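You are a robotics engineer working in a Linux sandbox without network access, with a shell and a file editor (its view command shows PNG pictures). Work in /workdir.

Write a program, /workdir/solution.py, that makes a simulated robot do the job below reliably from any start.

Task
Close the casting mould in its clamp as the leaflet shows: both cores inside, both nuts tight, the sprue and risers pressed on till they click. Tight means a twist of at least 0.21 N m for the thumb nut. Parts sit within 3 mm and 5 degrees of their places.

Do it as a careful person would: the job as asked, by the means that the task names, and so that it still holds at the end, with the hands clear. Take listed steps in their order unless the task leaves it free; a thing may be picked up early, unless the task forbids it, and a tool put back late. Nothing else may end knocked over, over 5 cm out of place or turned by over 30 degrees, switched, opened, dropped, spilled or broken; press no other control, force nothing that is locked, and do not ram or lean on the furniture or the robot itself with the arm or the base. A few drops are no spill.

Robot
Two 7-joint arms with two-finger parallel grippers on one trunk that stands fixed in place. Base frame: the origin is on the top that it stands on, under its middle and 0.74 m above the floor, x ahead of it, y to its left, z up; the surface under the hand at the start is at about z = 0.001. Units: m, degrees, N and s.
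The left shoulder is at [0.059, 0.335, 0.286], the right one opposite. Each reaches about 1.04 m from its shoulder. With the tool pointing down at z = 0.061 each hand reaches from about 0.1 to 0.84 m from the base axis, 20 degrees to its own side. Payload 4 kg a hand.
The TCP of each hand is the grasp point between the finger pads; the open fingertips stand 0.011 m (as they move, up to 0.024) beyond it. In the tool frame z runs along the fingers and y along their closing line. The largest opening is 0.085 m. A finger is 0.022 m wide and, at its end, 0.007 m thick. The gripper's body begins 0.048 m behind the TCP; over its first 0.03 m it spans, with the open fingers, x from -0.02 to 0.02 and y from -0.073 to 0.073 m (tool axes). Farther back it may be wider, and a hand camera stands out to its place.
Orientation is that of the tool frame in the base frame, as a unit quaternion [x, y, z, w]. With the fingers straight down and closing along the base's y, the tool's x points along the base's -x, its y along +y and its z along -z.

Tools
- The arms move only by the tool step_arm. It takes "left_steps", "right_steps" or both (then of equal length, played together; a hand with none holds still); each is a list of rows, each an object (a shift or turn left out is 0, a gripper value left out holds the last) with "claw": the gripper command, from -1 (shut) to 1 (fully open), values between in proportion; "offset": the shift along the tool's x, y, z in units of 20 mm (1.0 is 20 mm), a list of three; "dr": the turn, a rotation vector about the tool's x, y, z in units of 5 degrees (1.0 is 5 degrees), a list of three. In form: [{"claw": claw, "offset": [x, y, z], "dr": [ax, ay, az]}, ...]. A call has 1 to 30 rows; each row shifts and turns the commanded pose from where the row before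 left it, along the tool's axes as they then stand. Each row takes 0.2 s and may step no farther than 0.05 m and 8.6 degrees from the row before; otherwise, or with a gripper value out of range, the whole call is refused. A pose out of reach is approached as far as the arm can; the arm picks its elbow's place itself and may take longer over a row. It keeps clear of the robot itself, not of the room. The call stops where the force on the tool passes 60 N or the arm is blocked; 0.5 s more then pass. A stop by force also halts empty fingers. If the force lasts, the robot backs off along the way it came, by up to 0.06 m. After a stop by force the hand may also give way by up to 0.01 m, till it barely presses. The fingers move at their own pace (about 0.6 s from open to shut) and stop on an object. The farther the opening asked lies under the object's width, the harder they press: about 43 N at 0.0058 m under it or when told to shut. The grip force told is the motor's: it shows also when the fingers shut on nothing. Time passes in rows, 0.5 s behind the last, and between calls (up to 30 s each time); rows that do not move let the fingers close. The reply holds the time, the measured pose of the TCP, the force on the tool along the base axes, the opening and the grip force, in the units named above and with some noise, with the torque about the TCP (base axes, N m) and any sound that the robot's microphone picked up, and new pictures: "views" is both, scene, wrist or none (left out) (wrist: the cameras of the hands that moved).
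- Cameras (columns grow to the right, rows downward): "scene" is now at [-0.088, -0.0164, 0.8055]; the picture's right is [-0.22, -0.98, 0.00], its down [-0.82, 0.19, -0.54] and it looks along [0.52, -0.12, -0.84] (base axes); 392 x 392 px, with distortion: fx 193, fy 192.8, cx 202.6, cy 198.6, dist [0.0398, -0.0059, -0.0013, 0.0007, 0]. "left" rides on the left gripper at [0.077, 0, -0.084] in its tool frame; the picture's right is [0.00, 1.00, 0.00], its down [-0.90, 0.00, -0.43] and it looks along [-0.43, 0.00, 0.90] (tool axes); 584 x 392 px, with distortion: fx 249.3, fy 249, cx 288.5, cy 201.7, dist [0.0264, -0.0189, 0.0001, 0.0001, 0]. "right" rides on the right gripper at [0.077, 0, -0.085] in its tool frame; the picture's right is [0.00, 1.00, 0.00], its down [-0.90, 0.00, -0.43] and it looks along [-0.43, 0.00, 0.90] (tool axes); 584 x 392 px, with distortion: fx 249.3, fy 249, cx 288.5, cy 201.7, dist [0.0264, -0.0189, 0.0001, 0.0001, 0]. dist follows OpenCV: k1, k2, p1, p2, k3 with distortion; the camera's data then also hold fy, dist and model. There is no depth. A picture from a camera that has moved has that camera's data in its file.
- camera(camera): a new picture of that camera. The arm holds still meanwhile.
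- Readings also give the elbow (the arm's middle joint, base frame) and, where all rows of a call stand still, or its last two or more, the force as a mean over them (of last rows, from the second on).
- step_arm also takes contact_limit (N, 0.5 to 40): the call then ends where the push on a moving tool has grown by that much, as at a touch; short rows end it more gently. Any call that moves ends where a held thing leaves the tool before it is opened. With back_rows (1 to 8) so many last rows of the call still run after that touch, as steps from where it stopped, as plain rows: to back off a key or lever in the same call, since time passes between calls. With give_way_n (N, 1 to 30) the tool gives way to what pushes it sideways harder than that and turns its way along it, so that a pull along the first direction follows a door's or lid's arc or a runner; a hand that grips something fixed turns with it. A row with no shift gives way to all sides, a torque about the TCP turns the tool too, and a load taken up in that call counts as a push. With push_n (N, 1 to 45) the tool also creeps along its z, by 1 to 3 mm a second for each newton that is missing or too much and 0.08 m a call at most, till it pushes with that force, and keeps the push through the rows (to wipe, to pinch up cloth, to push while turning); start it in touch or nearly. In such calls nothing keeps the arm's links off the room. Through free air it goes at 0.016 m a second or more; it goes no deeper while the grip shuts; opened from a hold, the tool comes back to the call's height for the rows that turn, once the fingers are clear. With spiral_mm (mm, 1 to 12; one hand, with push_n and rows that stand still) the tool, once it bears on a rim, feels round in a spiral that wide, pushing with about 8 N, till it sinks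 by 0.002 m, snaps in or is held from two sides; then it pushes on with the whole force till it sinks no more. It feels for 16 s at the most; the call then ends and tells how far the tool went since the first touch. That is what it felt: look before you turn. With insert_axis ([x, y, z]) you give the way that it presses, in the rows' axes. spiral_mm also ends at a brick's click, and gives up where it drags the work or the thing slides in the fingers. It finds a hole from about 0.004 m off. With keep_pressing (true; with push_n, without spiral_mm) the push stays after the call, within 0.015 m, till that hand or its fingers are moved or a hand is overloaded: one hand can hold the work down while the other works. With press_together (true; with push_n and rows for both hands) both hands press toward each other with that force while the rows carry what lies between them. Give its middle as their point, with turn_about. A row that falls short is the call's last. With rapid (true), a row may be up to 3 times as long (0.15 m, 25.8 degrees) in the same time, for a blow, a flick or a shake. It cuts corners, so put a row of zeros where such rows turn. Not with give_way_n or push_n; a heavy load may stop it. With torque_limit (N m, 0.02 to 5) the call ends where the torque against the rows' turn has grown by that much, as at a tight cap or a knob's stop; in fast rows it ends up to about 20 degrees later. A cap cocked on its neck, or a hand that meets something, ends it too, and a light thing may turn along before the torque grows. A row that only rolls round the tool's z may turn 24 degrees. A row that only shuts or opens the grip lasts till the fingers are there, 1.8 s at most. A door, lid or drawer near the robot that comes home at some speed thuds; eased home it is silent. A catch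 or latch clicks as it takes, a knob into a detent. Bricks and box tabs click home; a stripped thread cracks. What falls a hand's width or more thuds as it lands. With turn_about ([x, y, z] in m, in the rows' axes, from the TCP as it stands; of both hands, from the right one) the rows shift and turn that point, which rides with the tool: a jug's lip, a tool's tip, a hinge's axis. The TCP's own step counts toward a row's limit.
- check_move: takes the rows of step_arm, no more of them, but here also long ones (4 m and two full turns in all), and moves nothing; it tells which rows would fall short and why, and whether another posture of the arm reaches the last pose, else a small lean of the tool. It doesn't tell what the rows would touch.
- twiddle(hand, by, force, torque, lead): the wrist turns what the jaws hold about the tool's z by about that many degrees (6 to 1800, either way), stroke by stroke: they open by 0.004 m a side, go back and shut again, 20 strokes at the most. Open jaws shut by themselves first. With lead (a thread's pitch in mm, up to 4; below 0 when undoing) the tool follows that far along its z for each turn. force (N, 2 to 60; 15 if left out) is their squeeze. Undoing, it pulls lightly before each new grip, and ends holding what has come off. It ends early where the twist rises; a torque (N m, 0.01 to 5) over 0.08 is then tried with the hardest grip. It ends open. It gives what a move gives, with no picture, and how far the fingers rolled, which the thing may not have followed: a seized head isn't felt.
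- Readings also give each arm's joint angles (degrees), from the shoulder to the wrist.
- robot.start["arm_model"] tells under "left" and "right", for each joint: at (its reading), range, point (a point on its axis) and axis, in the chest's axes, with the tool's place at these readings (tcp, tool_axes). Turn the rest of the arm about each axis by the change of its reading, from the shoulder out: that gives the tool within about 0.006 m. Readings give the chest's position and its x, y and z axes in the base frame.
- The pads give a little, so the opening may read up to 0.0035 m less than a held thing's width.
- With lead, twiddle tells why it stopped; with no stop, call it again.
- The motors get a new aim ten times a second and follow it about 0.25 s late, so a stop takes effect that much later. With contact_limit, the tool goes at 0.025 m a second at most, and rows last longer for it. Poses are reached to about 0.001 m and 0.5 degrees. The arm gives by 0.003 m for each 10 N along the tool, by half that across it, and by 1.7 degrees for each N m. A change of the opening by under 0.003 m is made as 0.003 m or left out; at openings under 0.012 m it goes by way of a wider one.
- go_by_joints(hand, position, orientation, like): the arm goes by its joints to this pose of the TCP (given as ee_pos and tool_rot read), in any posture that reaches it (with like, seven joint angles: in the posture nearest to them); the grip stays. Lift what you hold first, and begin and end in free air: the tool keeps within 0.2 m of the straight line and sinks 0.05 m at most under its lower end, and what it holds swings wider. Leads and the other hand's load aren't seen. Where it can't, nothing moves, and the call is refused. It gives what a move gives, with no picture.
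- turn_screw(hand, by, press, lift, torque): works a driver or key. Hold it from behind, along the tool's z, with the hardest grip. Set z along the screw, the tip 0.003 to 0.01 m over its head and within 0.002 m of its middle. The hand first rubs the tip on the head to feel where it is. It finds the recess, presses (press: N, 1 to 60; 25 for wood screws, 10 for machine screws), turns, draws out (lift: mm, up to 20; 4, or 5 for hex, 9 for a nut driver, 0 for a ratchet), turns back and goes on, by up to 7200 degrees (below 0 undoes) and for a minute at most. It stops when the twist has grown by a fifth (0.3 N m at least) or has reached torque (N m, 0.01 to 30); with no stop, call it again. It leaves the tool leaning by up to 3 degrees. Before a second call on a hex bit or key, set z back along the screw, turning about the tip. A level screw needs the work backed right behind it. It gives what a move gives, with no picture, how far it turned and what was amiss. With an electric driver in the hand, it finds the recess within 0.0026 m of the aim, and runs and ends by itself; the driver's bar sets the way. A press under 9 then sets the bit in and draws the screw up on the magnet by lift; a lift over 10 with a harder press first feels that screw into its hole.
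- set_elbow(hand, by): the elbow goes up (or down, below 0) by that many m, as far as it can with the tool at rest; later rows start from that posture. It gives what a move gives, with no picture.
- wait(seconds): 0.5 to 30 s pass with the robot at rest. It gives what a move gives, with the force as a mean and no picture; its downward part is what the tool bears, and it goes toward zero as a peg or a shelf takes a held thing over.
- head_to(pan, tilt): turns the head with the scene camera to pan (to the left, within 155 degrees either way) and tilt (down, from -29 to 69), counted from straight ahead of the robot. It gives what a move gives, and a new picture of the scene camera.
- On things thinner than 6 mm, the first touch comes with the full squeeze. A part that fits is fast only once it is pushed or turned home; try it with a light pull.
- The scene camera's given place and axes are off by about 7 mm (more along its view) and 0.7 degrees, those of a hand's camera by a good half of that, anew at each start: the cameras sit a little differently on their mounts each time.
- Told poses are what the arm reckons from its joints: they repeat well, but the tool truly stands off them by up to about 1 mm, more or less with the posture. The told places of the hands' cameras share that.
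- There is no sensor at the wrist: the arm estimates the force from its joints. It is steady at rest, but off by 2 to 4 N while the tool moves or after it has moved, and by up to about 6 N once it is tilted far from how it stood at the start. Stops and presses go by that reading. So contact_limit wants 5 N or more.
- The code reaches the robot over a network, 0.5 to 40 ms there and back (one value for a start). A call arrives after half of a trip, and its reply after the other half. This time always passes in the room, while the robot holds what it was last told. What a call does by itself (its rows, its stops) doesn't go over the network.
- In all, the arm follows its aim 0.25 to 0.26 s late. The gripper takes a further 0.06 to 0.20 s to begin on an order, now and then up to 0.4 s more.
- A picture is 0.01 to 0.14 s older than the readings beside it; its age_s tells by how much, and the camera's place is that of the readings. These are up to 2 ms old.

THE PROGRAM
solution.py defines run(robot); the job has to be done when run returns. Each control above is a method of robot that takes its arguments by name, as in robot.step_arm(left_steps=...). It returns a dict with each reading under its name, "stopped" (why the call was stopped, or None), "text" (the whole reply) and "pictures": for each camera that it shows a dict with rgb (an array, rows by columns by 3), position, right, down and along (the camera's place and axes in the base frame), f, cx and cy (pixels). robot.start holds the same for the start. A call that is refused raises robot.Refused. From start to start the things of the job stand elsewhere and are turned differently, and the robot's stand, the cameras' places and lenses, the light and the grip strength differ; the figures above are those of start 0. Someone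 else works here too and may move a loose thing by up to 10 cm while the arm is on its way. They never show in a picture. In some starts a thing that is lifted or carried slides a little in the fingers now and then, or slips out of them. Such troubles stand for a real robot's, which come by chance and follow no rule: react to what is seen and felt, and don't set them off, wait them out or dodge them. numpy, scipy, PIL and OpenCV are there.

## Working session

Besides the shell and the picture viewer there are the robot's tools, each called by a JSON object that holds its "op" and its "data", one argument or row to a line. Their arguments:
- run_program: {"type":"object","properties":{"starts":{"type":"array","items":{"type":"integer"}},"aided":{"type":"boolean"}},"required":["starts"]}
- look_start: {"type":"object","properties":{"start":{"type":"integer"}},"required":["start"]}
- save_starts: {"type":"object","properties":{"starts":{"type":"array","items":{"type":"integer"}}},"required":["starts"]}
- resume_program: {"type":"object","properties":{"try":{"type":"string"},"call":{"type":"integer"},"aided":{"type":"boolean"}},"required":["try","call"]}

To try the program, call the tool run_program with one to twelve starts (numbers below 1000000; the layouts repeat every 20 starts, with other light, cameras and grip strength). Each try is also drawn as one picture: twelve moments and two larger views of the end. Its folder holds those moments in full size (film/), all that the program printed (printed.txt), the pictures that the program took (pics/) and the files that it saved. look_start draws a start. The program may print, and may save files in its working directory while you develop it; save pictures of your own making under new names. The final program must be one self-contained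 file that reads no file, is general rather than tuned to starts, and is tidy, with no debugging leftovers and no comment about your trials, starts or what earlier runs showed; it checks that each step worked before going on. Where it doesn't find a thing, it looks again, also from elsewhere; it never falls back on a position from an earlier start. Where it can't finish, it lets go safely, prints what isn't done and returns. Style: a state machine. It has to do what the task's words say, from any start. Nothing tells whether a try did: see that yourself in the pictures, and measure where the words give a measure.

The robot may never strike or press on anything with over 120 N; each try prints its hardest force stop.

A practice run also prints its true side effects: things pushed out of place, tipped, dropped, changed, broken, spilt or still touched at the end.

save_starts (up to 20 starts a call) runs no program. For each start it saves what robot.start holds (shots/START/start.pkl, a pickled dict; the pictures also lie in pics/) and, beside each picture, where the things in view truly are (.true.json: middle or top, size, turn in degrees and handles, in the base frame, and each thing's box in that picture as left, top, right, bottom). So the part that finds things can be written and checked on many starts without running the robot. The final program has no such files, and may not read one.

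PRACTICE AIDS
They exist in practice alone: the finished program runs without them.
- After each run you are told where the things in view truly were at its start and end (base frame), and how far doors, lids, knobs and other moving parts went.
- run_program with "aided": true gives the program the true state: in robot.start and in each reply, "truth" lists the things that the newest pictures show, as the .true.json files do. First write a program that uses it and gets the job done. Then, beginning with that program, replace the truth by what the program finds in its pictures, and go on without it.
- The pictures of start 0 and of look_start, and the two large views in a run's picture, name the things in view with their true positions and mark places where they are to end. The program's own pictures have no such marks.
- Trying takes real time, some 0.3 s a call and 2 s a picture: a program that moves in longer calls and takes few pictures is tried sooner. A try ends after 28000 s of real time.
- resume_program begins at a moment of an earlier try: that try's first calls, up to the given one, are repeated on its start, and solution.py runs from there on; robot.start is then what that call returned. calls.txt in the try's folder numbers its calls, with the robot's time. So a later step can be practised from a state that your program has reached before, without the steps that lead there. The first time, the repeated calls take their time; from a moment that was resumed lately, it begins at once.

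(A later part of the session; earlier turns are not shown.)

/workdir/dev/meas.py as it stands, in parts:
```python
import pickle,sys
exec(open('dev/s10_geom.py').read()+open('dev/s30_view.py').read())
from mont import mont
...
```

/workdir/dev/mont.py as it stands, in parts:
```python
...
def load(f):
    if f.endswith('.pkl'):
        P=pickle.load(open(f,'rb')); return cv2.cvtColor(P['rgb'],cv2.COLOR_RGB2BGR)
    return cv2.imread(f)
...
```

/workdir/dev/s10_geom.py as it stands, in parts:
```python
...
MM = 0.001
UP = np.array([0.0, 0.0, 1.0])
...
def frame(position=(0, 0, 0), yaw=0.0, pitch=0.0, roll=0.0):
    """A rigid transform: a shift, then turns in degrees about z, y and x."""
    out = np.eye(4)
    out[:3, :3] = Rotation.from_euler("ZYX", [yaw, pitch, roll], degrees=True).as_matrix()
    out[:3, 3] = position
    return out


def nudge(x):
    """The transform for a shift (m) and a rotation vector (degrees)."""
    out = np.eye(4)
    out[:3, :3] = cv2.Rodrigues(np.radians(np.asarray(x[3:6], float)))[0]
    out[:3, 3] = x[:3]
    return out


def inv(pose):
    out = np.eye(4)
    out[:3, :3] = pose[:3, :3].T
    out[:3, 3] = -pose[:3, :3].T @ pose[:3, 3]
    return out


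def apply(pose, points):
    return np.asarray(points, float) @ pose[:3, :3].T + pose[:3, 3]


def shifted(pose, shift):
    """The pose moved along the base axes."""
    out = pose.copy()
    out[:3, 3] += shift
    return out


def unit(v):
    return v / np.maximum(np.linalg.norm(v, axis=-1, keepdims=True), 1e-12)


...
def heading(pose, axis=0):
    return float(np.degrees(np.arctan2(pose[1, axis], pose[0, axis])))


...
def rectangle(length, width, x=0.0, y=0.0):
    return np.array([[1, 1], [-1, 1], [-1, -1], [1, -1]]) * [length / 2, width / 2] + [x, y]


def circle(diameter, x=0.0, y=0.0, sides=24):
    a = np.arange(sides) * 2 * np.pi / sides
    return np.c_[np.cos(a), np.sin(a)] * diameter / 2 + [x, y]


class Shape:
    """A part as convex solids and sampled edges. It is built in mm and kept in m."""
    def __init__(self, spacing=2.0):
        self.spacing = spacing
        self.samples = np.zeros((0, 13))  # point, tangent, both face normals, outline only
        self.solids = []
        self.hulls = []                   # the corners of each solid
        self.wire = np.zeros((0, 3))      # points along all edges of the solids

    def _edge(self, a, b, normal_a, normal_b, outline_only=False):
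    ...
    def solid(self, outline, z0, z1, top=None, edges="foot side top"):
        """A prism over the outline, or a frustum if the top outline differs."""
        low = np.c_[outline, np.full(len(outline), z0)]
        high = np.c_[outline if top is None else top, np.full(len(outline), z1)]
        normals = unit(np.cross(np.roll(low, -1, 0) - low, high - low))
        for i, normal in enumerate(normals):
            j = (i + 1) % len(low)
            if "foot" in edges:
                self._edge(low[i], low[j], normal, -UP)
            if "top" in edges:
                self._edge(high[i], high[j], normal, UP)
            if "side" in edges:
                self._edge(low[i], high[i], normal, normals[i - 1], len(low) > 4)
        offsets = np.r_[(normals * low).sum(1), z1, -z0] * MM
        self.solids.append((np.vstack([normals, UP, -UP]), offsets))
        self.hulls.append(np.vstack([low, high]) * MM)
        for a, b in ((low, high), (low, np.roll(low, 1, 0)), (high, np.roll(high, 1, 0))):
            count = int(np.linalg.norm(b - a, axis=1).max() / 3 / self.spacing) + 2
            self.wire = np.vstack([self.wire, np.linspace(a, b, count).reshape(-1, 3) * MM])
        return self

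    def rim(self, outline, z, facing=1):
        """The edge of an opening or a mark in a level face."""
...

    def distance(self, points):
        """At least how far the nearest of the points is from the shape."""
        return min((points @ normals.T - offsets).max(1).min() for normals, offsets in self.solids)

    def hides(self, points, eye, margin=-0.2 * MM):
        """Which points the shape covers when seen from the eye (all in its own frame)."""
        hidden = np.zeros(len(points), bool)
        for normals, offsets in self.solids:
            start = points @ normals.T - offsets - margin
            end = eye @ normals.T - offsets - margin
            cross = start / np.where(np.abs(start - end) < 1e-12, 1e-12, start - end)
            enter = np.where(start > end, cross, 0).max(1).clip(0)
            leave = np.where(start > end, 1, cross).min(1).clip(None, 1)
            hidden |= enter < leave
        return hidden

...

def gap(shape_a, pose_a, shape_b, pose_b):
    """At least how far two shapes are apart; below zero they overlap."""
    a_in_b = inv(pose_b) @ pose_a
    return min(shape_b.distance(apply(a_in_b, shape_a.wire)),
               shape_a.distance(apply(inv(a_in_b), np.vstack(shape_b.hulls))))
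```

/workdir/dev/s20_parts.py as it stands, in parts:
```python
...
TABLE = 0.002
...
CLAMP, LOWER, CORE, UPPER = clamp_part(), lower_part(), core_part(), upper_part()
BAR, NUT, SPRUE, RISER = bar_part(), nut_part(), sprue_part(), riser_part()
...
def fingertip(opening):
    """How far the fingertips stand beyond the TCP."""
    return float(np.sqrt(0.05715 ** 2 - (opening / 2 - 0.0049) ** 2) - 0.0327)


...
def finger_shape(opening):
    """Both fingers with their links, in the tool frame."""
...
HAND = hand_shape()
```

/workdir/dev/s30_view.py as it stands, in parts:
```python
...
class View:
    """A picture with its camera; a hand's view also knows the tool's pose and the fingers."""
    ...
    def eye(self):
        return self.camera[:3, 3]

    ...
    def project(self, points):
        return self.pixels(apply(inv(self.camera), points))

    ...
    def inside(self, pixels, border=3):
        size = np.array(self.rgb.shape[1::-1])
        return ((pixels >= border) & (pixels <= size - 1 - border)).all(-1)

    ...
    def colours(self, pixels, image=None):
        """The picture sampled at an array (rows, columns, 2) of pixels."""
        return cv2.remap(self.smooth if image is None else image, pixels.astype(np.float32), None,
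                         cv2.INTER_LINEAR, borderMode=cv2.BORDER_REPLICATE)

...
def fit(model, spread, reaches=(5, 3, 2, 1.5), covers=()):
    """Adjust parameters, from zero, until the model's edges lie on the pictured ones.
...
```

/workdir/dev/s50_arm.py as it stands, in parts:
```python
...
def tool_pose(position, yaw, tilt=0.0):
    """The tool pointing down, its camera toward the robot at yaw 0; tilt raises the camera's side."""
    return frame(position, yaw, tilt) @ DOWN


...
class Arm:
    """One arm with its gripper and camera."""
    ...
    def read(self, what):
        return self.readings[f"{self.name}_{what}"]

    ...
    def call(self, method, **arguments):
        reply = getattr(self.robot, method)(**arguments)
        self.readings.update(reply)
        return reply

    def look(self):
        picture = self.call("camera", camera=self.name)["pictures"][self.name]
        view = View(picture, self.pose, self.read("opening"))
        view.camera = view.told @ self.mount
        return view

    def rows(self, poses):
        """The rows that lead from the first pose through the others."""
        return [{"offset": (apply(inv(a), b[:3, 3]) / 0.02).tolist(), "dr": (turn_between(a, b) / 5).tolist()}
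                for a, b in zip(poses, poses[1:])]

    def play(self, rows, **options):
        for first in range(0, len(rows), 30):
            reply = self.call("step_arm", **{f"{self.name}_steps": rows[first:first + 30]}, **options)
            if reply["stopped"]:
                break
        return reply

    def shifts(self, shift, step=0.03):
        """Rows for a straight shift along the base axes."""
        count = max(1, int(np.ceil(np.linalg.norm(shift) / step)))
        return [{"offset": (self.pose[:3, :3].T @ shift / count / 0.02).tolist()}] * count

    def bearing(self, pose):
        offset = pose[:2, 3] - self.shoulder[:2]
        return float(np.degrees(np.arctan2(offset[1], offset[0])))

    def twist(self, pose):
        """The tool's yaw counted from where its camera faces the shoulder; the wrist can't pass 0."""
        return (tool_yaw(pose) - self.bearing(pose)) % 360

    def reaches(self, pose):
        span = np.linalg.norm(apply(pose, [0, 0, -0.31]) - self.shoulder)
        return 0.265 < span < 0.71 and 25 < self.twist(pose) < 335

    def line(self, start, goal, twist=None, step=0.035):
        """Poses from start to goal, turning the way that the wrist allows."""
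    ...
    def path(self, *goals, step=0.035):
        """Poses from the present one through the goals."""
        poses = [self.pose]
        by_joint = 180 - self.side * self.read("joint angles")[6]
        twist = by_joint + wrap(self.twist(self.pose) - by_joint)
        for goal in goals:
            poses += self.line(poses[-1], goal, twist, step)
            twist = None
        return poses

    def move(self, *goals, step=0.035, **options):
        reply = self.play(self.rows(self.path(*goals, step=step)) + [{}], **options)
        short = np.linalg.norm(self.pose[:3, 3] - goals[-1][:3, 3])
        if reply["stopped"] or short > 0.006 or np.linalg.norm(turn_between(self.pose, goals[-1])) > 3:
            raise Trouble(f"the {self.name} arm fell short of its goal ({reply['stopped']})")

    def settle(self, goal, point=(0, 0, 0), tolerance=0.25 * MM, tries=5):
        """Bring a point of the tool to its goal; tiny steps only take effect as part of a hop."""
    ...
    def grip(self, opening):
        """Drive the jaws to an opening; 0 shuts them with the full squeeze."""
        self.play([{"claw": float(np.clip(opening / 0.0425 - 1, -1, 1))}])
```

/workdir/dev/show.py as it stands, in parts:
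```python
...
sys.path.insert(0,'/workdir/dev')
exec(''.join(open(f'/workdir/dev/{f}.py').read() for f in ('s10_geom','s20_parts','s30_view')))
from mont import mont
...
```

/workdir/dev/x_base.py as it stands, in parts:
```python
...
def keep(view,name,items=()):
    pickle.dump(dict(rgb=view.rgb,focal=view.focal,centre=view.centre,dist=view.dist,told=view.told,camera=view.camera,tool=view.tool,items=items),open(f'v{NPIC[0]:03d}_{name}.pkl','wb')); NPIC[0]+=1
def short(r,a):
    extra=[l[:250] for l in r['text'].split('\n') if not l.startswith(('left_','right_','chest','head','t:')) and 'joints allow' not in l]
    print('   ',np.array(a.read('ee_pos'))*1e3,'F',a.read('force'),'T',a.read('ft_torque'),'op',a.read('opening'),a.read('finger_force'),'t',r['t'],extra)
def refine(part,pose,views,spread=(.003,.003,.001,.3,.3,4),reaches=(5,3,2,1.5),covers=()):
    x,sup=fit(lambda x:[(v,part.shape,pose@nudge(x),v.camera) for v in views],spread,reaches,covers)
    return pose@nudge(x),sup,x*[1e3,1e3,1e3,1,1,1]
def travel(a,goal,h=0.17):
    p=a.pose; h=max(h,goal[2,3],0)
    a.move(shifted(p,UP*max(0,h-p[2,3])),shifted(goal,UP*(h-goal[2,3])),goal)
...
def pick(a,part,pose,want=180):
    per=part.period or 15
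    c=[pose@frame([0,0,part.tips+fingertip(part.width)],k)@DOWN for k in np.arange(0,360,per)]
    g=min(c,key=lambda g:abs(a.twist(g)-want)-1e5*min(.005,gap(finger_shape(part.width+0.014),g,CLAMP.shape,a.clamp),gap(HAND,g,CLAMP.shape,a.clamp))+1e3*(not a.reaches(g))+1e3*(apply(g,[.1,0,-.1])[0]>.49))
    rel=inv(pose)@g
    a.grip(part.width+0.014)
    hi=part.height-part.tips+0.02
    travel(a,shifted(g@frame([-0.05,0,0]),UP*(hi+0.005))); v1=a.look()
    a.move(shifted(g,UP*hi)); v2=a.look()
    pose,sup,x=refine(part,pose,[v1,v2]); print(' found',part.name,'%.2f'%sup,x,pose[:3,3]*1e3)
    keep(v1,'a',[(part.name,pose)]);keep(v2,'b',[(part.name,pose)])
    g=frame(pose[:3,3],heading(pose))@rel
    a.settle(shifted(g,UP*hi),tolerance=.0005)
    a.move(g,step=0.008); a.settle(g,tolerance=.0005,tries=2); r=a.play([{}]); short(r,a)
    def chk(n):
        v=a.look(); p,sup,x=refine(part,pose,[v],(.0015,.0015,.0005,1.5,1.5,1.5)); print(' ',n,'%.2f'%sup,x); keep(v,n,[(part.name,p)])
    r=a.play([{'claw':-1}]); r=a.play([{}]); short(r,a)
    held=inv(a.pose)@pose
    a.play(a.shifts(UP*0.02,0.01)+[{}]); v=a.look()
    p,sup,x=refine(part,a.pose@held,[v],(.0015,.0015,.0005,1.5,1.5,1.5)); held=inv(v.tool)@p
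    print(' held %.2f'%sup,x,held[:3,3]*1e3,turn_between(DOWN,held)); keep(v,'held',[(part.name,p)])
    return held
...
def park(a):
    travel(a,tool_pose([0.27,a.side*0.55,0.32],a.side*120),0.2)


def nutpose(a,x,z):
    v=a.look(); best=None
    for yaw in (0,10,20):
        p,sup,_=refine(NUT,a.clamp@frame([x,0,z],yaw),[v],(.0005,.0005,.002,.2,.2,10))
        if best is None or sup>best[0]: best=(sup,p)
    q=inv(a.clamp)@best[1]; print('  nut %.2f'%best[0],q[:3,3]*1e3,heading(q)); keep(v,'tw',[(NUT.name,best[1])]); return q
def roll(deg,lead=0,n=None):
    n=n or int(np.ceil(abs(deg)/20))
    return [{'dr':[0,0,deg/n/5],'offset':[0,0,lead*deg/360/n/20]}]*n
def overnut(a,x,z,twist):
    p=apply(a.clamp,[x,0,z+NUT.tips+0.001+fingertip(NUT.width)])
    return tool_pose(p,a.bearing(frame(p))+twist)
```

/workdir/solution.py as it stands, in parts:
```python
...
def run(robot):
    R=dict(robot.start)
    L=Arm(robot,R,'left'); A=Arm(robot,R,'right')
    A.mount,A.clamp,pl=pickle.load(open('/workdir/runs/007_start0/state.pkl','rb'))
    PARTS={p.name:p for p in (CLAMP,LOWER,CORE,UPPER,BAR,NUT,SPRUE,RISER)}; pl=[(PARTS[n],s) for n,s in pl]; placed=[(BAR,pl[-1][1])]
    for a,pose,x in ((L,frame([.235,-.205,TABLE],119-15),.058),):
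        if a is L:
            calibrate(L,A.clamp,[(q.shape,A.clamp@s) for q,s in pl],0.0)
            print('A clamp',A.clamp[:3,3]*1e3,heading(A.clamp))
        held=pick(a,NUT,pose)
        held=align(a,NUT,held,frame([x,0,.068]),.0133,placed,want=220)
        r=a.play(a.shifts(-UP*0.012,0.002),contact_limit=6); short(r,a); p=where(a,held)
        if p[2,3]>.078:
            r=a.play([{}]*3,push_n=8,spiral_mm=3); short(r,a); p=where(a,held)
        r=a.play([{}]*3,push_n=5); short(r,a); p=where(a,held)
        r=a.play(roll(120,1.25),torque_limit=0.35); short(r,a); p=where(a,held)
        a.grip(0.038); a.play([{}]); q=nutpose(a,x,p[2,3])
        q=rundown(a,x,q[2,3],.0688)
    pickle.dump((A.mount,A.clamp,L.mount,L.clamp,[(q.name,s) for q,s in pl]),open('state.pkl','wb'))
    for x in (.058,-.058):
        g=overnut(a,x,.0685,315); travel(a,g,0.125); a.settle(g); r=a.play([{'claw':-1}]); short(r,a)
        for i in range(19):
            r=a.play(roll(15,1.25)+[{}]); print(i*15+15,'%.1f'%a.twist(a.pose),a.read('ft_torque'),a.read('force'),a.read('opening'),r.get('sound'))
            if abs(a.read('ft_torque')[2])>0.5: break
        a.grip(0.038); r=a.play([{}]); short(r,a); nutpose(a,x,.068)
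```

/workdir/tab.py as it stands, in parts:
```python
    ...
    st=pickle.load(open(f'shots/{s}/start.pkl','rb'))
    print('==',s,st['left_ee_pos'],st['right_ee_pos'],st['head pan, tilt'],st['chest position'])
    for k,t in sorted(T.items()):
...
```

View /workdir/a.png

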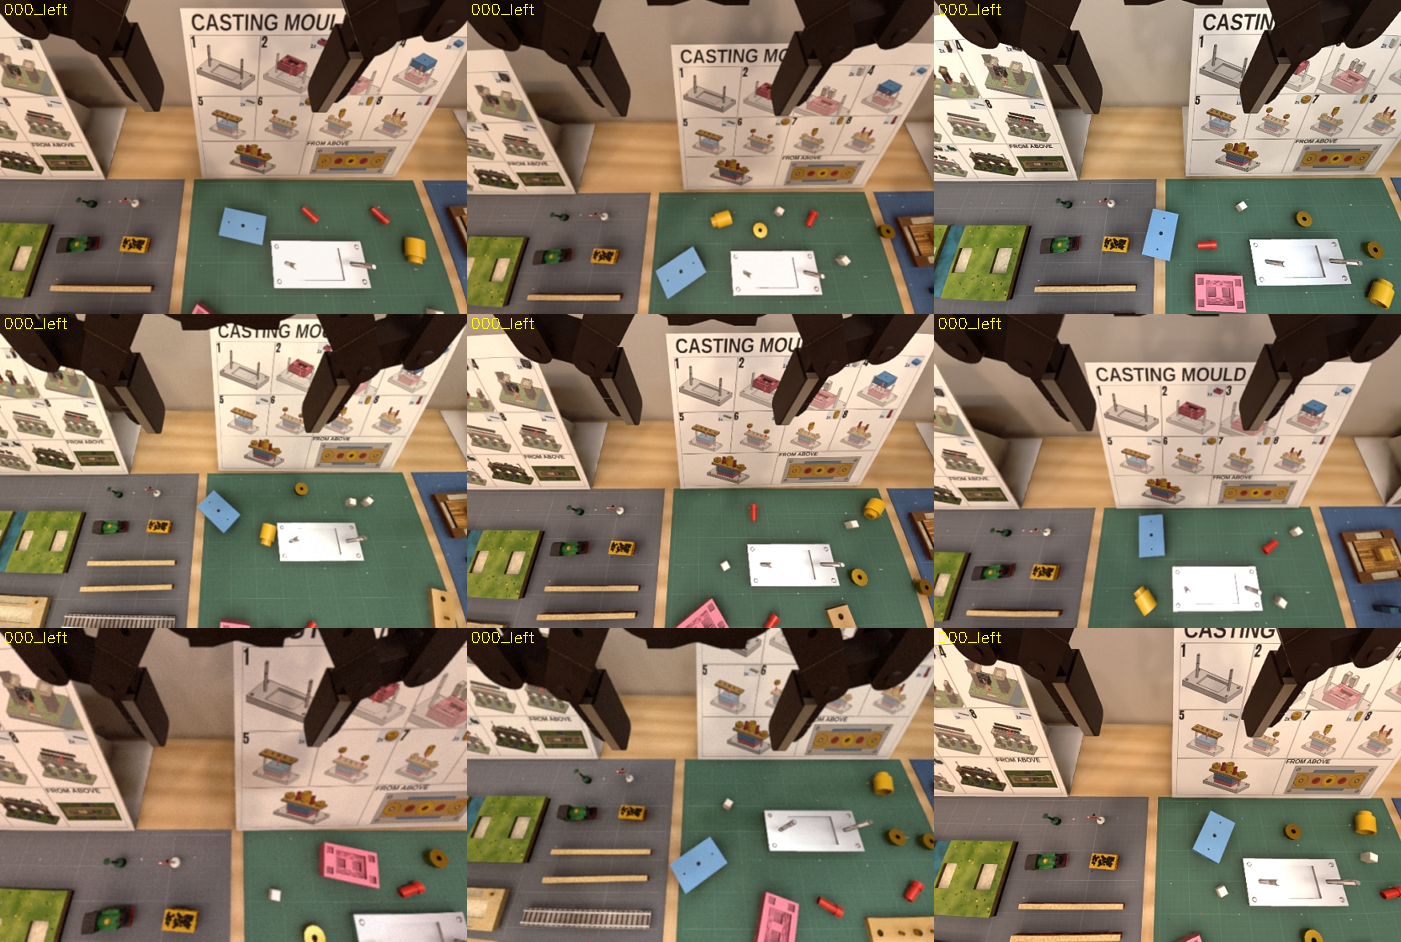

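```bash
cd /workdir; cp -r dev dev_old; python3 - <<'E'
s=open('dev/s10_geom.py').read()
s=s.replace("""        self.wire = np.zeros((0, 3))      # points along all edges of the solids
""","""        self.skin = np.zeros((0, 3))      # points all over the solids
""")
old=s[s.index("        for a, b in ((low, high), (low, np.roll"):s.index("        return self\n\n    def rim")]
s=s.replace(old,"""        step = 2.5 * self.spacing
        for a, b in ((low, high), (low, low * 0 + low.mean(0)), (high, high * 0 + high.mean(0))):
            for ring in np.linspace(a, b, int(np.linalg.norm(b - a, axis=1).max() / step) + 2):
                count = int(np.linalg.norm(ring - np.roll(ring, 1, 0), axis=1).max() / step) + 1
                points = np.linspace(ring, np.roll(ring, 1, 0), count, endpoint=False)
                self.skin = np.vstack([self.skin, points.reshape(-1, 3) * MM])
""")
s=s[:s.index("    def distance(self")]+s[s.index("    def hides(self"):s.index("\n\ndef gap(")]
open('dev/s10_geom.py','w').write(s)
E
cat > dev/s40_terrain.py <<'E'


# ---------------------------------------------------------------- room to move

class Terrain:
    """How high things stand on the table, in cells of a millimetre."""

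    ORIGIN, SIZE = np.array([-0.1, -0.65]), (850, 1300)

    def __init__(self, things):
        self.maps = {0: np.full(self.SIZE, TABLE, np.float32)}
        hulls = [apply(pose, hull) for shape, pose in things for hull in shape.hulls]
        for hull in sorted(hulls, key=lambda points: points[:, 2].max()):
            corners = np.round((hull[:, :2] - self.ORIGIN) / MM)[:, ::-1].astype(np.int32)
            cv2.fillConvexPoly(self.maps[0], cv2.convexHull(corners), float(hull[:, 2].max()))

    def headroom(self, points, margin):
        """How far the points stay above all that lies within margin mm beside them."""
        if margin not in self.maps:
            disc = cv2.getStructuringElement(cv2.MORPH_ELLIPSE, (2 * margin + 1,) * 2)
            self.maps[margin] = cv2.dilate(self.maps[0], disc)
        cells = np.round((points[:, :2] - self.ORIGIN) / MM).astype(int).clip(0, np.array(self.SIZE) - 1)
        return float((points[:, 2] - self.maps[margin][cells[:, 0], cells[:, 1]]).min())

    def room(self, tool, opening):
        """The free margin in mm round the hand, up to 8; 0 if it would touch."""
        fingers, body = apply(tool, finger_shape(opening).skin), apply(tool, HAND.skin)
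        if self.headroom(body, 8) < 8 * MM:
            return 0
        return next((margin for margin in (8, 4, 2, 1) if self.headroom(fingers, margin) > 0.5 * MM), 0)


def block(x0, x1, y0, y1, height):
    """A box on the table, in m."""
    outline = rectangle(x1 - x0, y1 - y0, (x0 + x1) / 2, (y0 + y1) / 2) / MM
    return Shape(1000).solid(outline, 0, height / MM, edges="")
E
cat > dev/x_tip.py <<'E'
def world(placed,clamp,loose,strict=True):
    c=clamp[:3,3]; far=c[0]+.157
    th=[(CLAMP.shape,clamp)]+[(p.shape,clamp@s) for p,s in placed]+[(p.shape,q) for p,q in loose]
    th+=[(block(far+k*.012,far+.2,-.65,.65,(k+1)*.0335),np.eye(4)) for k in range(8)]
    if strict: th+=[(block(.12,far,c[1]+.25,.65,.08),np.eye(4)),(block(.12,far,-.65,c[1]-.25,.08),np.eye(4))]
    return Terrain(th)
def route(a,T,start,goal,opening,load=None):
    pts=np.vstack([finger_shape(opening).skin,HAND.skin]+([load] if load is not None else []))
    poses=[start]+a.line(start,goal,step=0.012)
    need=[(p[2,3],0.012-T.headroom(apply(p,pts),10)) for p in poses]
    h=max([z+d for z,d in need if d>0]+[0])
    return [shifted(p,UP*max(0,h-p[2,3])) for p in (start,goal)]+[goal]
def can(a,goals):
    poses=a.path(*goals,step=0.1); poses=poses[:-1][::max(3,len(poses)//25+1)]+[poses[-1]]
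    t=a.call('check_move',**{a.name+'_steps':a.rows(poses)})['text']
    ok='every row is in reach' in t
    if not ok: print('   no:',t[:200].replace('\n',' '))
    return ok
def go(a,goals):
    for g in goals:
        if np.abs(g-a.pose).max()>0.002: a.move(g)
def tip_grasp(part,pose,tilt):
    ax=unit(pose[:3,2]*[1,1,0]); u=max(.55*part.height,.01)
    tip=apply(pose,[0,0,u]); tip[2]=TABLE+.0017+.011*np.sin(np.radians(tilt))
    return inv(pose)@tool_pose(tip,heading(pose,2),tilt)@frame([0,0,-fingertip(part.width)])
def lying(part,x,y,yaw):
    p=frame([x,y,0],yaw,93.8 if part is RISER else 90)@frame([0,0,-part.height/2])
    return shifted(p,UP*(TABLE-apply(p,np.vstack(part.shape.hulls))[:,2].min()))
def refine_w(part,pose,views,spread=(.003,.003,.0005,.2,.2,6),reaches=(6,4,2,1.5)):
    c=frame(apply(pose,[0,0,part.height/2])); rel=inv(c)@pose
    x,sup=fit(lambda x:[(v,part.shape,c@nudge(x)@rel,v.camera) for v in views],spread,reaches)
    return c@nudge(x)@rel,sup,x*[1e3,1e3,1e3,1,1,1]
def spots(clamp):
    c=clamp[:3,3]
    return [np.array([c[0]+i,c[1]+j,TABLE]) for i in np.arange(-.13,.11,.03) for j in np.arange(-.18,.19,.03)]
def stand(arms,part,pose,placed,loose):
    T=world(placed,arms[0].clamp,loose); op=round(part.width+0.014,3); c=[]; t0=time.process_time()
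    for a in arms:
        for tilt in (45,35,55):
            G=tip_grasp(part,pose,tilt); t1=pose@G
            print('  cand',a.name,tilt,a.reaches(t1),'tw %.0f'%a.twist(t1),T.room(t1,op))
            if not a.reaches(t1) or T.room(t1,op)<2: continue
            for s in spots(a.clamp):
                if T.headroom(s[None]+UP*.001,45)<0: continue
                for yaw in range(0,360,30):
                    t2=frame(s,yaw)@G
                    if a.reaches(t2): c.append((np.linalg.norm(s-pose[:3,3])*300+abs(a.twist(t2)-180)*.5+abs(a.twist(t1)-180)*.5+abs(tilt-45),a,G,frame(s,yaw)))
    n=0
    for cost,a,G,goal in sorted(c,key=lambda e:e[0]):
        if T.room(goal@G,op)<8: continue
        r1=route(a,T,a.pose,shifted(pose@G,UP*.04),op); r2=route(a,T,pose@G,goal@G,op,apply(inv(G),part.shape.skin))
        n+=1
        if can(a,r1+[pose@G]+r2): print(' plan',a.name,cost,goal[:3,3],a.twist(pose@G),a.twist(goal@G),'cpu',time.process_time()-t0); return a,G,goal,T
        if n>8: break
    return None
def grab(a,part,pose,G,T,op):
    a.grip(op); t=pose@G
    hi=shifted(t,UP*.035)
    go(a,route(a,T,a.pose,hi,op)); v=a.look()
    p,sup,x=refine_w(part,pose,[v]); print(' found',part.name,'%.2f'%sup,x,'J',a.read('joint angles')); keep(v,'a',[(part.name,p)])
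    t=p@G; t[2,3]=(pose@G)[2,3]; pose=p
    a.settle(shifted(t,UP*.03),tolerance=.0006); r=a.play(a.shifts(-UP*.03,.005)+[{}],contact_limit=8); short(r,a)
    v=a.look(); p,sup,x=refine_w(part,pose,[v],(.001,.001,.0005,.2,.2,2),(3,2,1.5)); print(' at %.2f'%sup,x); keep(v,'at',[(part.name,p)])
    r=a.play([{'claw':-1}]); short(r,a); held=inv(a.pose)@p
    a.play(a.shifts(UP*.02,.01)+[{}]); v=a.look()
    p,sup,x=refine(part,a.pose@held,[v],(.0015,.0015,.001,2,2,.01)); print(' held %.2f'%sup,x); keep(v,'held',[(part.name,p)])
    return inv(v.tool)@p
def setdown(a,part,held,goal,T,op):
    t=goal@inv(held)
    go(a,route(a,T,a.pose,shifted(t,UP*.012),op,apply(held,part.shape.skin)))
    print('  J',a.read('joint angles'),a.read('elbow'))
    r=a.play(a.shifts(-UP*.014,.002),contact_limit=5); short(r,a); print('  foot',(a.pose@held)[:3,3]*1e3)
    a.grip(op); a.play(a.shifts(UP*.04,.01)+[{}]); v=a.look()
    p,sup,x=refine_w(part,goal,[v]); print(' stood %.2f'%sup,x); keep(v,'stood',[(part.name,p)]); return p
import time
def run(robot):
    R=dict(robot.start)
    L=Arm(robot,R,'left'); A=Arm(robot,R,'right')
    A.mount,A.clamp,L.mount,L.clamp,pl=pickle.load(open('/workdir/runs/011_start0/state.pkl','rb'))
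    L.mount=nudge([-.0008,.0032,.0045,.075,.03,.05])
    PARTS={p.name:p for p in (CLAMP,LOWER,CORE,UPPER,BAR,NUT,SPRUE,RISER)}; placed=[(PARTS[n],s) for n,s in pl]
    a=L
    for x in (.058,-.058,.058):
        g=overnut(a,x,.0685,315); travel(a,g,0.125); r=a.play([{'claw':-1}]); short(r,a)
        r=a.play(roll(250,1.25,25),torque_limit=0.35); short(r,a); print('   twist',a.twist(a.pose))
        r=a.play([{}]*3); short(r,a)
        a.grip(0.038); r=a.play([{}]*3); short(r,a); nutpose(a,x,.068)
    park(L)
    placed+=[(NUT,frame([x,0,.068])) for x in (.058,-.058)]
    loose=[(SPRUE,lying(SPRUE,.383,-.233,0)),(RISER,lying(RISER,.224,.021,0)),(RISER,lying(RISER,.419,-.052,0))]
    T=world(placed,A.clamp,loose)
    for i,(part,pose) in enumerate(loose):
        c=apply(pose,[0,0,part.height/2]); g=tool_pose([c[0],c[1],.11],A.bearing(pose)+200)
        go(A,route(A,T,A.pose,g,.04)); v=A.look()
        best=max((refine_w(part,lying(part,c[0],c[1],y),[v],(.002,.002,.0005,.2,.2,10)) for y in range(0,360,15)),key=lambda e:e[1])
        print('lying',part.name,best[1:],heading(best[0],2)); keep(v,'ly',[(part.name,best[0])]); loose[i]=(part,best[0])
    park(A)
    pickle.dump((A.mount,A.clamp,L.mount,L.clamp,[(q.name,s) for q,s in placed],[(q.name,s) for q,s in loose]),open('state.pkl','wb'))
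    for i,(part,pose) in enumerate(loose):
        plan=stand([A,L],part,pose,placed,loose[:i]+loose[i+1:])
        if not plan: continue
        a,G,goal,T=plan; op=round(part.width+.014,3)
        held=grab(a,part,pose,G,T,op)
        loose[i]=(part,setdown(a,part,held,goal,T,op))
        T=world(placed,A.clamp,loose); go(a,route(a,T,a.pose,tool_pose([0.27,a.side*0.55,0.32],a.side*120),op))
    pickle.dump((A.mount,A.clamp,L.mount,L.clamp,[(q.name,s) for q,s in placed],[(q.name,s) for q,s in loose]),open('state2.pkl','wb'))
E
cat dev/s10_geom.py dev/s20_parts.py dev/s30_view.py dev/s40_terrain.py dev/s50_arm.py dev/x_base.py dev/x_tip.py > solution.py; python3 -c "
import solution as s,time
print(len(s.HAND.skin),len(s.finger_shape(0.04).skin),len(s.BAR.shape.skin))
t=time.time();T=s.world([],s.frame([.338,0,.002],90),[]);print(time.time()-t)
for i in range(2):
  t=time.time();print(T.room(s.tool_pose([.3,.1,.03],0),0.04));print(time.time()-t)
t=time.time();T.headroom(s.UP[None],45);print(time.time()-t)
p=s.lying(s.RISER,.3,.1,20);G=s.tip_grasp(s.RISER,p,45);print(p@G, s.apply(p@G,[.077,0,-.084]))
"; tail -2 runs/011_start0/calls.txt
```

```text
2160 8128 2704
0.007970094680786133
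0
0.030086517333984375
0
0.0011801719665527344
0.32416582107543945
[[-0.66 -0.34 -0.66  0.32]
 [-0.24  0.94 -0.24  0.11]
 [ 0.71  0.   -0.71  0.03]
 [ 0.    0.    0.    1.  ]] [0.32 0.11 0.14]
356 549.4 s step_arm
357 549.4 s camera
```

{"op": "resume_program", "data": {
  "try": "runs/011_start0",
  "call": 357
}}

```text
start 0: the program ran to its end; ended at 636 s after 65 calls; force stops 0; side effects: none; picture: runs/012_start0/film.png
truly, at the start (base frame, m): lower mould half middle [0.232, 0.109, 0.014], turned -102.0 degrees; window core middle [0.329, 0.09, 0.014], turned -66.0 degrees; window core middle [0.284, -0.008, 0.014], turned -108.0 degrees; upper mould half middle [0.375, 0.165, 0.016], turned 159.0 degrees; clamp bar middle [0.216, -0.109, 0.011], turned 13.0 degrees; thumb nut middle [0.235, -0.205, 0.01], turned 119.0 degrees; vent riser middle [0.224, 0.021, 0.009], turned -132.0 degrees; thumb nut middle [0.433, -0.127, 0.01], turned -89.0 degrees; vent riser middle [0.419, -0.052, 0.009], turned 176.0 degrees; pouring sprue middle [0.383, -0.233, 0.017], turned -103.0 degrees; mould leaflet middle [0.592, -0.005, 0.133], turned -90.0 degrees; model coal wagon middle [0.368, 0.325, 0.016], turned -94.0 degrees; model railway signal middle [0.443, 0.349, 0.028], turned -90.0 degrees; loft floor middle [0.393, -0.346, 0.019], turned -87.0 degrees; sluice gate middle [0.298, -0.326, 0.022], turned -94.0 degrees; short stone wall middle [0.228, -0.301, 0.026], turned 0.0 degrees
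truly, at the end (base frame, m): lower mould half middle [0.338, -0.005, 0.024], turned -91.0 degrees; upper mould half middle [0.338, -0.005, 0.046], turned -91.0 degrees; clamp bar middle [0.338, -0.004, 0.069], turned 90.0 degrees; thumb nut middle [0.338, 0.053, 0.078], turned -129.0 degrees; vent riser middle [0.224, 0.021, 0.009], turned -132.0 degrees; thumb nut middle [0.338, -0.063, 0.078], turned -161.0 degrees; vent riser middle [0.419, -0.052, 0.009], turned 176.0 degrees; pouring sprue middle [0.297, -0.155, 0.022], turned -31.0 degrees; model poplar tree middle [0.333, -0.461, 0.039], turned -85.0 degrees; stone window wall middle [0.248, -0.441, 0.026], turned -92.0 degrees; millstone middle [0.203, -0.561, 0.008], turned -90.0 degrees; stone door wall middle [0.198, -0.441, 0.026], turned -88.0 degrees; viaduct deck middle [0.213, 0.635, 0.013], turned -90.0 degrees; scenic mill base middle [0.323, -0.631, 0.027], turned -90.0 degrees; scenic river base middle [0.343, 0.635, 0.01], turned -90.0 degrees; model steam engine middle [0.368, 0.425, 0.022], turned -85.0 degrees
18, 0.28, 0.37] op 0.0288 42.7 t 625.0 ["stopped in row 7 (left hand): the force on the tool changed by as much as was asked; the commanded pose now lies on the row's line, as far along as the tool got"]
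  foot [ 298.75 -155.55    4.21]
 stood 0.74 [-1.69  1.15  0.69  0.01 -0.05 -2.02]
  cand right 45 False tw 162 8
  cand right 35 False tw 162 8
  cand right 55 False tw 162 8
  cand left 45 True tw 293 8
  cand left 35 True tw 292 8
  cand left 55 True tw 293 8
   no: left hand would fall short: row 4, 5, 6, 7, 8, 9, 10, 11, 12 (row 4: joint 4 at its end (1 is at the shoulder); short by 0.088 m and 17.0 degrees; another posture of the arm reaches the last pose)
   no: left hand would fall short: row 4, 5, 6, 7, 8, 9, 10, 11, 12, 13, 14 (row 4: joint 4 at its end (1 is at the shoulder); short by 0.087 m and 18.0 degrees; another posture of the arm reaches the last p
   no: left hand would fall short: row 4, 5, 6, 7, 8, 9, 10, 11, 12 (row 4: joint 4 at its end (1 is at the shoulder); short by 0.088 m and 17.0 degrees; another posture of the arm reaches the last pose)
   no: left hand would fall short: row 4, 5, 6, 7, 8, 9, 10, 11, 12 (row 4: joint 4 at its end (1 is at the shoulder); short by 0.088 m and 17.0 degrees; another posture of the arm reaches the last pose)
   no: left hand would fall short: row 4, 5, 6, 7, 8, 9, 10, 11, 12 (row 4: joint 4 at its end (1 is at the shoulder); short by 0.088 m and 17.0 degrees; another posture of the arm reaches the last pose)
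   no: left hand would fall short: row 4, 5, 6, 7, 8, 9, 10, 11, 12, 13, 14 (row 4: joint 4 at its end (1 is at the shoulder); short by 0.087 m and 18.0 degrees; another posture of the arm reaches the last p
   no: left hand would fall short: row 4, 5, 6, 7, 8, 9, 10, 11, 12, 13, 14 (row 4: joint 4 at its end (1 is at the shoulder); short by 0.087 m and 18.0 degrees; another posture of the arm reaches the last p
   no: left hand would fall short: row 4, 5, 6, 7, 8, 9, 10, 11, 12, 13, 14, 15 (row 4: joint 4 at its end (1 is at the shoulder); short by 0.087 m and 18.0 degrees; another posture of the arm reaches the la
   no: left hand would fall short: row 4, 5, 6, 7, 8, 9, 10, 11, 12, 13, 19 (row 4: joint 4 at its end (1 is at the shoulder); short by 0.088 m and 17.0 degrees; another posture of the arm reaches the last p
  cand right 45 True tw 135 0
  cand right 35 True tw 136 0
  cand right 55 True tw 135 0
  cand left 45 True tw 224 0
  cand left 35 True tw 224 0
  cand left 55 True tw 224 0
```

```bash
cd /workdir; grep -v "no: left" runs/012_start0/printed.txt | cut -c1-250 | head -50; cd dev; python3 show.py ../runs/012_start0/v00[3-9]*.pkl -c 4 -s 300 -p 50
```

```text
    [338.1  53.8 102.5] F [-2.4, 1.4, 0.6] T [0.17, 0.38, -0.23] op 0.0285 42.8 t 559.1 []
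    [338.5  53.9 102.5] F [2.8, 1.3, -0.5] T [0.11, 0.6, 0.05] op 0.0267 42.8 t 560.2 ['stopped in row 3 (left hand): the torque grew by the amount asked; the commanded pose is now the measured one']
   twist 298.97540103895216
    [338.5  53.9 102.5] F [2.7, 1.6, -1.8] T [0.03, 0.5, 0.2] op 0.0267 42.8 t 561.3 []
    [338.5  53.9 102.5] F [3.0, 0.9, -1.8] T [0.11, 0.55, 0.02] op 0.038 0.0 t 563.4 []
  nut 0.86 [58.16  0.1  69.94] 8.094260135567168
    [338.2 -62.8 103.1] F [2.0, 0.9, 2.3] T [0.01, 0.49, 0.13] op 0.0275 42.7 t 566.5 []
    [338.2 -62.7 103. ] F [0.2, 1.6, 3.2] T [-0.16, 0.23, 0.14] op 0.0275 42.4 t 567.2 ['stopped in row 2 (left hand): the torque grew by the amount asked; the commanded pose is now the measured one']
   twist 314.68774749430224
    [338.2 -62.7 102.9] F [0.7, 2.0, 0.9] T [-0.22, 0.48, 0.24] op 0.0275 42.3 t 568.4 []
    [338.2 -62.7 102.9] F [1.1, 1.5, -2.5] T [-0.22, 0.29, 0.13] op 0.0385 0.0 t 570.4 []
  nut 0.95 [-58.03   0.29  69.02] 4.074109621463324
    [338.1  53.5 102.6] F [2.1, 0.5, -2.1] T [-0.18, 0.12, 0.19] op 0.0288 42.4 t 573.5 []
    [338.3  53.5 102.7] F [1.2, 1.4, -1.9] T [-0.06, 0.09, -0.05] op 0.0267 43.1 t 574.6 ['stopped in row 3 (left hand): the torque grew by the amount asked; the commanded pose is now the measured one']
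   twist 297.31742338661843
    [338.3  53.4 102.7] F [0.1, 1.9, 0.8] T [0.06, 0.17, 0.01] op 0.0267 42.7 t 575.8 []
    [338.2  53.5 102.6] F [0.7, 1.3, -2.4] T [-0.08, 0.22, 0.02] op 0.038 0.0 t 577.8 []
  nut 0.88 [58.16 -0.05 69.88] 30.951395805250034
lying sprue (0.9608708024024963, array([-0.25,  0.29,  0.06, -0.  ,  0.  , 16.49])) 76.48686817852439
lying riser (0.9928773641586304, array([ 0.12, -0.3 ,  0.01,  0.  , -0.  ,  2.69])) -132.30947575269607
lying riser (0.9416058659553528, array([-0.21, -0.37, -0.04,  0.  ,  0.01, 25.2 ])) 175.19895310247142
  cand right 45 True tw 56 8
  cand right 35 True tw 57 8
  cand right 55 True tw 56 8
  cand left 45 True tw 136 8
  cand left 35 True tw 136 8
  cand left 55 True tw 136 8
 plan left 86.96021609036323 [ 0.3  -0.15  0.  ] 135.52274563914983 213.4257911235465 cpu 0.5883068330000001
 found sprue 0.86 [ 0.8   0.88  0.27  0.01 -0.    0.58] J [57.6, 60.5, 32.9, 98.4, -105.5, 72.9, 143.0]
    [ 388.1 -210.7   26.9] F [0.2, 2.1, -3.7] T [-0.67, 0.29, 0.0] op 0.0428 0.1 t 613.4 []
 at 0.73 [-0.16  0.3   0.37 -0.04  0.01  0.56]
    [ 388.1 -210.7   26.9] F [0.1, 2.0, -3.6] T [-0.64, 0.27, 0.01] op 0.0288 42.6 t 614.6 []
 held 0.71 [-1.21 -0.23  0.15  0.65  0.26 -0.  ]
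  J [65.5, 76.2, 41.7, 34.7, -48.8, 111.5, -13.1] [0.236, -0.0401, 0.3819]
    [ 305.7 -160.5   45.4] F [0.8, 3.2, -2.2] T [-0.18, 0.28, 0.37] op 0.0288 42.7 t 625.0 ["stopped in row 7 (left hand): the force on the tool changed by as much as was asked; the commanded pose now lies on the row's line, as far along as the tool 
  foot [ 298.75 -155.55    4.21]
 stood 0.74 [-1.69  1.15  0.69  0.01 -0.05 -2.02]
  cand right 45 False tw 162 8
  cand right 35 False tw 162 8
  cand right 55 False tw 162 8
  cand left 45 True tw 293 8
  cand left 35 True tw 292 8
  cand left 55 True tw 293 8
  cand right 45 True tw 135 0
  cand right 35 True tw 136 0
  cand right 55 True tw 135 0
  cand left 45 True tw 224 0
  cand left 35 True tw 224 0
  cand left 55 True tw 224 0
```

View /workdir/a.png

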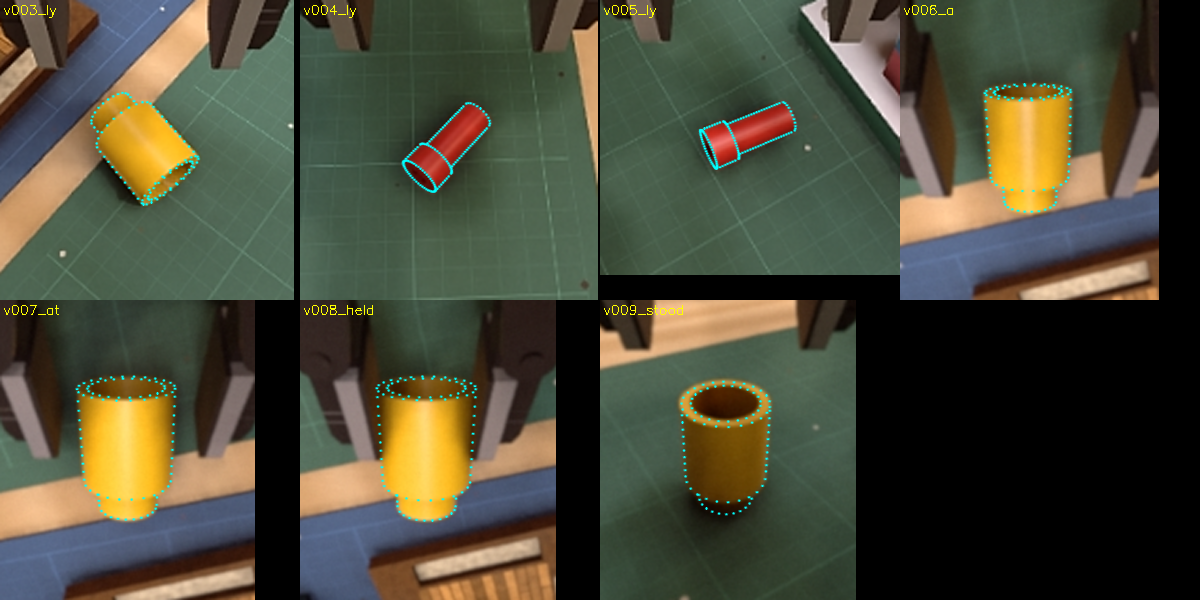

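```bash
cd /workdir/dev; cat > col.py <<'E'
import json,pickle,sys
exec(''.join(open(f'/workdir/dev/{f}.py').read() for f in ('s10_geom','s20_parts','s30_view')))
np.set_printoptions(precision=2,suppress=True,linewidth=170)
N={'lower mould half':LOWER,'upper mould half':UPPER,'window core':CORE,'clamp bar':BAR,'thumb nut':NUT,'vent riser':RISER,'pouring sprue':SPRUE}
S={}
def feat(c):
    l=np.log(c+8.); return np.c_[l[:,0]-l[:,1],l[:,2]-l[:,1],l.mean(1)]
for s in range(20):
    st=pickle.load(open(f'../shots/{s}/start.pkl','rb'))
    print(s,np.array(st['left_ee_pos']),np.array(st['right_ee_pos']),end=' ')
    for c in ('left','right'):
        v=View(st['pictures'][c]); T=json.load(open(f'../shots/{s}/pics/000_{c}.true.json'))['things']
        F=feat(v.smooth.reshape(-1,3)); m=(F[:,0]<-.15)&(F[:,1]<.02)&(F[:,1]>-.4)
        mat=np.median(F[m],0); print(m.sum(),mat,np.median(v.smooth.reshape(-1,3)[m],0),end=' ')
        S.setdefault('mat',[]).append(F[m][::50]-mat)
        for t in T:
            if t['name'] in N and 'box' in t:
                p=N[t['name']]; g=np.random.uniform(-.3,.3,(40,3))*[*(t['size'][:2] if t['tilt']<20 else [min(t['size'])*.6]*2),0]
                pts=apply(frame([*t['centre'][:2],p.height+.002 if t['tilt']<20 else t['centre'][2]],t['yaw']),g); px=v.project(pts)
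                if v.inside(px).all(): S.setdefault(t['name'],[]).append(feat(v.colours(px[None])[0])-mat)
        lf=[t for t in T if t['name']=='mould leaflet']
        if lf:
            cx,cy=lf[0]['centre'][0]-.254,lf[0]['centre'][1]
            for n,(dx,dy,sx,sy,z) in dict(clamp=(0,0,.025,.07,.018),wood=(0,.23,.12,.003,0),grey=(.12,.42,.02,.03,.002),bluemat=(.13,-.35,.015,.08,.002)).items():
                px=v.project(np.random.uniform(-1,1,(60,3))*[sx,sy,0]+[cx+dx,cy+dy,z]); px=px[v.inside(px)]
                if len(px): S.setdefault(n,[]).append(feat(v.colours(px[None])[0])-mat)
    print()
im=np.full((800,1200,3),255,np.uint8)
cols=dict(zip(S,[(0,150,0),(255,0,0),(200,0,200),(0,0,0),(0,200,255),(0,0,255),(0,100,150),(200,200,0),(128,128,128),(100,0,0),(0,255,0),(150,150,255)]))
for i,(n,L) in enumerate(S.items()):
    A=np.vstack(L); print(n,len(L),np.percentile(A,[10,50,90],axis=0).T.ravel())
    for a in A: cv2.circle(im,(int(300+a[0]*300),int(200-a[1]*220)),1,cols[n],-1)
    cv2.putText(im,n,(950,20+20*i),0,.6,cols[n],2)
cv2.imwrite('../a.png',im)
E
python3 col.py
```

```text
0 [0.43 0.17 0.37] [ 0.43 -0.17  0.36] 35240 [-0.22 -0.17  4.65] [ 86.89 110.61  92.21] 36250 [-0.23 -0.16  4.54] [76.52 98.57 82.93] 
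1 [0.39 0.24 0.34] [ 0.36 -0.1   0.36] 37426 [-0.21 -0.22  4.51] [76.71 96.65 76.19] 37416 [-0.21 -0.21  4.61] [ 85.97 107.29  85.59] 
2 [0.42 0.19 0.33] [ 0.43 -0.17  0.31] 42146 [-0.24 -0.16  4.78] [ 99.58 127.58 107.06] 41663 [-0.27 -0.13  4.73] [ 91.01 120.71 105.29] 
3 [0.43 0.17 0.36] [ 0.41 -0.21  0.36] 35522 [-0.26 -0.2   4.54] [ 76.63 101.33  81.69] 33221 [-0.22 -0.21  4.53] [78.36 98.78 78.45] 
4 [0.49 0.24 0.28] [ 0.37 -0.07  0.34] 31787 [-0.22 -0.2   4.58] [ 81.89 104.35  84.02] 42838 [-0.26 -0.15  4.56] [ 76.34 101.03  85.99] 
5 [0.48 0.26 0.32] [ 0.44 -0.14  0.3 ] 39909 [-0.21 -0.21  4.6 ] [ 85.08 106.79  84.31] 44040 [-0.19 -0.21  4.57] [ 83.37 102.66  81.46] 
6 [0.46 0.03 0.38] [ 0.41 -0.35  0.29] 30497 [-0.21 -0.21  4.52] [77.54 97.2  76.86] 41711 [-0.25 -0.19  4.52] [75.36 98.7  80.34] 
7 [0.44 0.12 0.34] [ 0.46 -0.29  0.3 ] 35322 [-0.29 -0.16  4.59] [ 77.16 106.36  89.44] 34664 [-0.23 -0.21  4.39] [66.23 84.85 67.73] 
8 [0.36 0.12 0.38] [ 0.47 -0.27  0.28] 35251 [-0.23 -0.16  4.6 ] [ 82.82 105.34  88.86] 43103 [-0.23 -0.17  4.61] [ 83.76 106.93  88.65] 
9 [0.44 0.14 0.28] [ 0.41 -0.21  0.38] 56812 [-0.25 -0.15  4.62] [ 81.63 107.32  91.82] 39081 [-0.27 -0.14  4.59] [ 78.63 105.07  90.08] 
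10 [0.43 0.16 0.37] [ 0.39 -0.25  0.37] 44909 [-0.25 -0.21  4.59] [ 81.74 107.31  85.29] 40735 [-0.24 -0.21  4.47] [72.06 93.22 74.06] 
11 [0.43 0.17 0.34] [ 0.44 -0.13  0.34] 47064 [-0.22 -0.21  4.53] [78.31 99.6  79.19] 46850 [-0.27 -0.17  4.57] [ 77.36 103.57  85.85] 
12 [0.42 0.19 0.31] [ 0.43 -0.17  0.3 ] 38320 [-0.25 -0.2   4.56] [ 78.39 102.78  82.97] 39064 [-0.22 -0.21  4.58] [ 82.3  103.73  82.62] 
13 [0.43 0.16 0.36] [ 0.42 -0.18  0.33] 38394 [-0.23 -0.2   4.57] [ 80.51 103.34  82.9 ] 42058 [-0.24 -0.2   4.54] [ 77.91 101.22  81.09] 
14 [ 0.46 -0.02  0.38] [ 0.39 -0.56  0.34] 31468 [-0.24 -0.19  4.57] [ 80.34 103.76  84.33] 23860 [-0.25 -0.2   4.48] [71.65 94.21 75.6 ] 
15 [0.47 0.27 0.29] [ 0.43 -0.15  0.32] 28178 [-0.28 -0.16  4.56] [ 75.22 102.48  86.12] 34486 [-0.27 -0.17  4.66] [ 85.52 114.21  95.13] 
16 [0.46 0.3  0.27] [ 0.44 -0.13  0.35] 24700 [-0.2  -0.18  4.57] [ 81.99 102.05  83.91] 26339 [-0.2  -0.17  4.68] [ 92.32 114.45  95.06] 
17 [0.38 0.26 0.35] [ 0.37 -0.03  0.33] 47972 [-0.25 -0.21  4.62] [ 84.56 110.24  87.87] 50727 [-0.22 -0.21  4.6 ] [ 83.53 106.04  84.98] 
18 [0.49 0.23 0.28] [ 0.44 -0.14  0.29] 36840 [-0.22 -0.19  4.54] [78.54 99.63 81.04] 50126 [-0.27 -0.15  4.52] [72.61 97.51 83.09] 
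19 [0.39 0.25 0.3 ] [ 0.44 -0.15  0.33] 51056 [-0.26 -0.19  4.53] [75.19 99.33 80.46] 46203 [-0.25 -0.2   4.43] [68.48 89.77 72.09] 
mat 40 [-0.02  0.    0.03 -0.03  0.    0.02 -0.13  0.    0.07]
window core 67 [0.17 0.25 0.32 0.03 0.11 0.15 0.27 0.84 0.96]
upper mould half 25 [-0.05 -0.02  0.    0.37  0.38  0.4   0.47  0.56  0.65]
thumb nut 54 [ 0.24  0.52  0.62 -1.17 -0.89  0.01 -0.66 -0.05  0.85]
vent riser 55 [ 0.92  1.21  1.44 -0.1  -0.03  0.07 -0.49 -0.04  0.28]
pouring sprue 31 [ 0.45  0.51  0.54 -1.35 -0.92 -0.51  0.14  0.39  0.61]
clamp 35 [0.21 0.24 0.29 0.13 0.18 0.2  0.54 0.96 1.02]
wood 34 [-0.02  0.01  0.47 -0.13 -0.    0.17 -0.08  0.05  0.57]
grey 20 [ 0.31  0.33  0.34  0.12  0.15  0.16 -0.08  0.15  0.22]
bluemat 30 [ 0.04  0.06  0.09  0.38  0.42  0.45 -0.15 -0.06  0.04]
lower mould half 8 [0.79 0.84 0.93 0.27 0.28 0.3  0.13 0.37 0.58]
clamp bar 1 [ 0.5   0.51  0.61 -0.46 -0.27 -0.23 -0.02  0.45  0.51]
```

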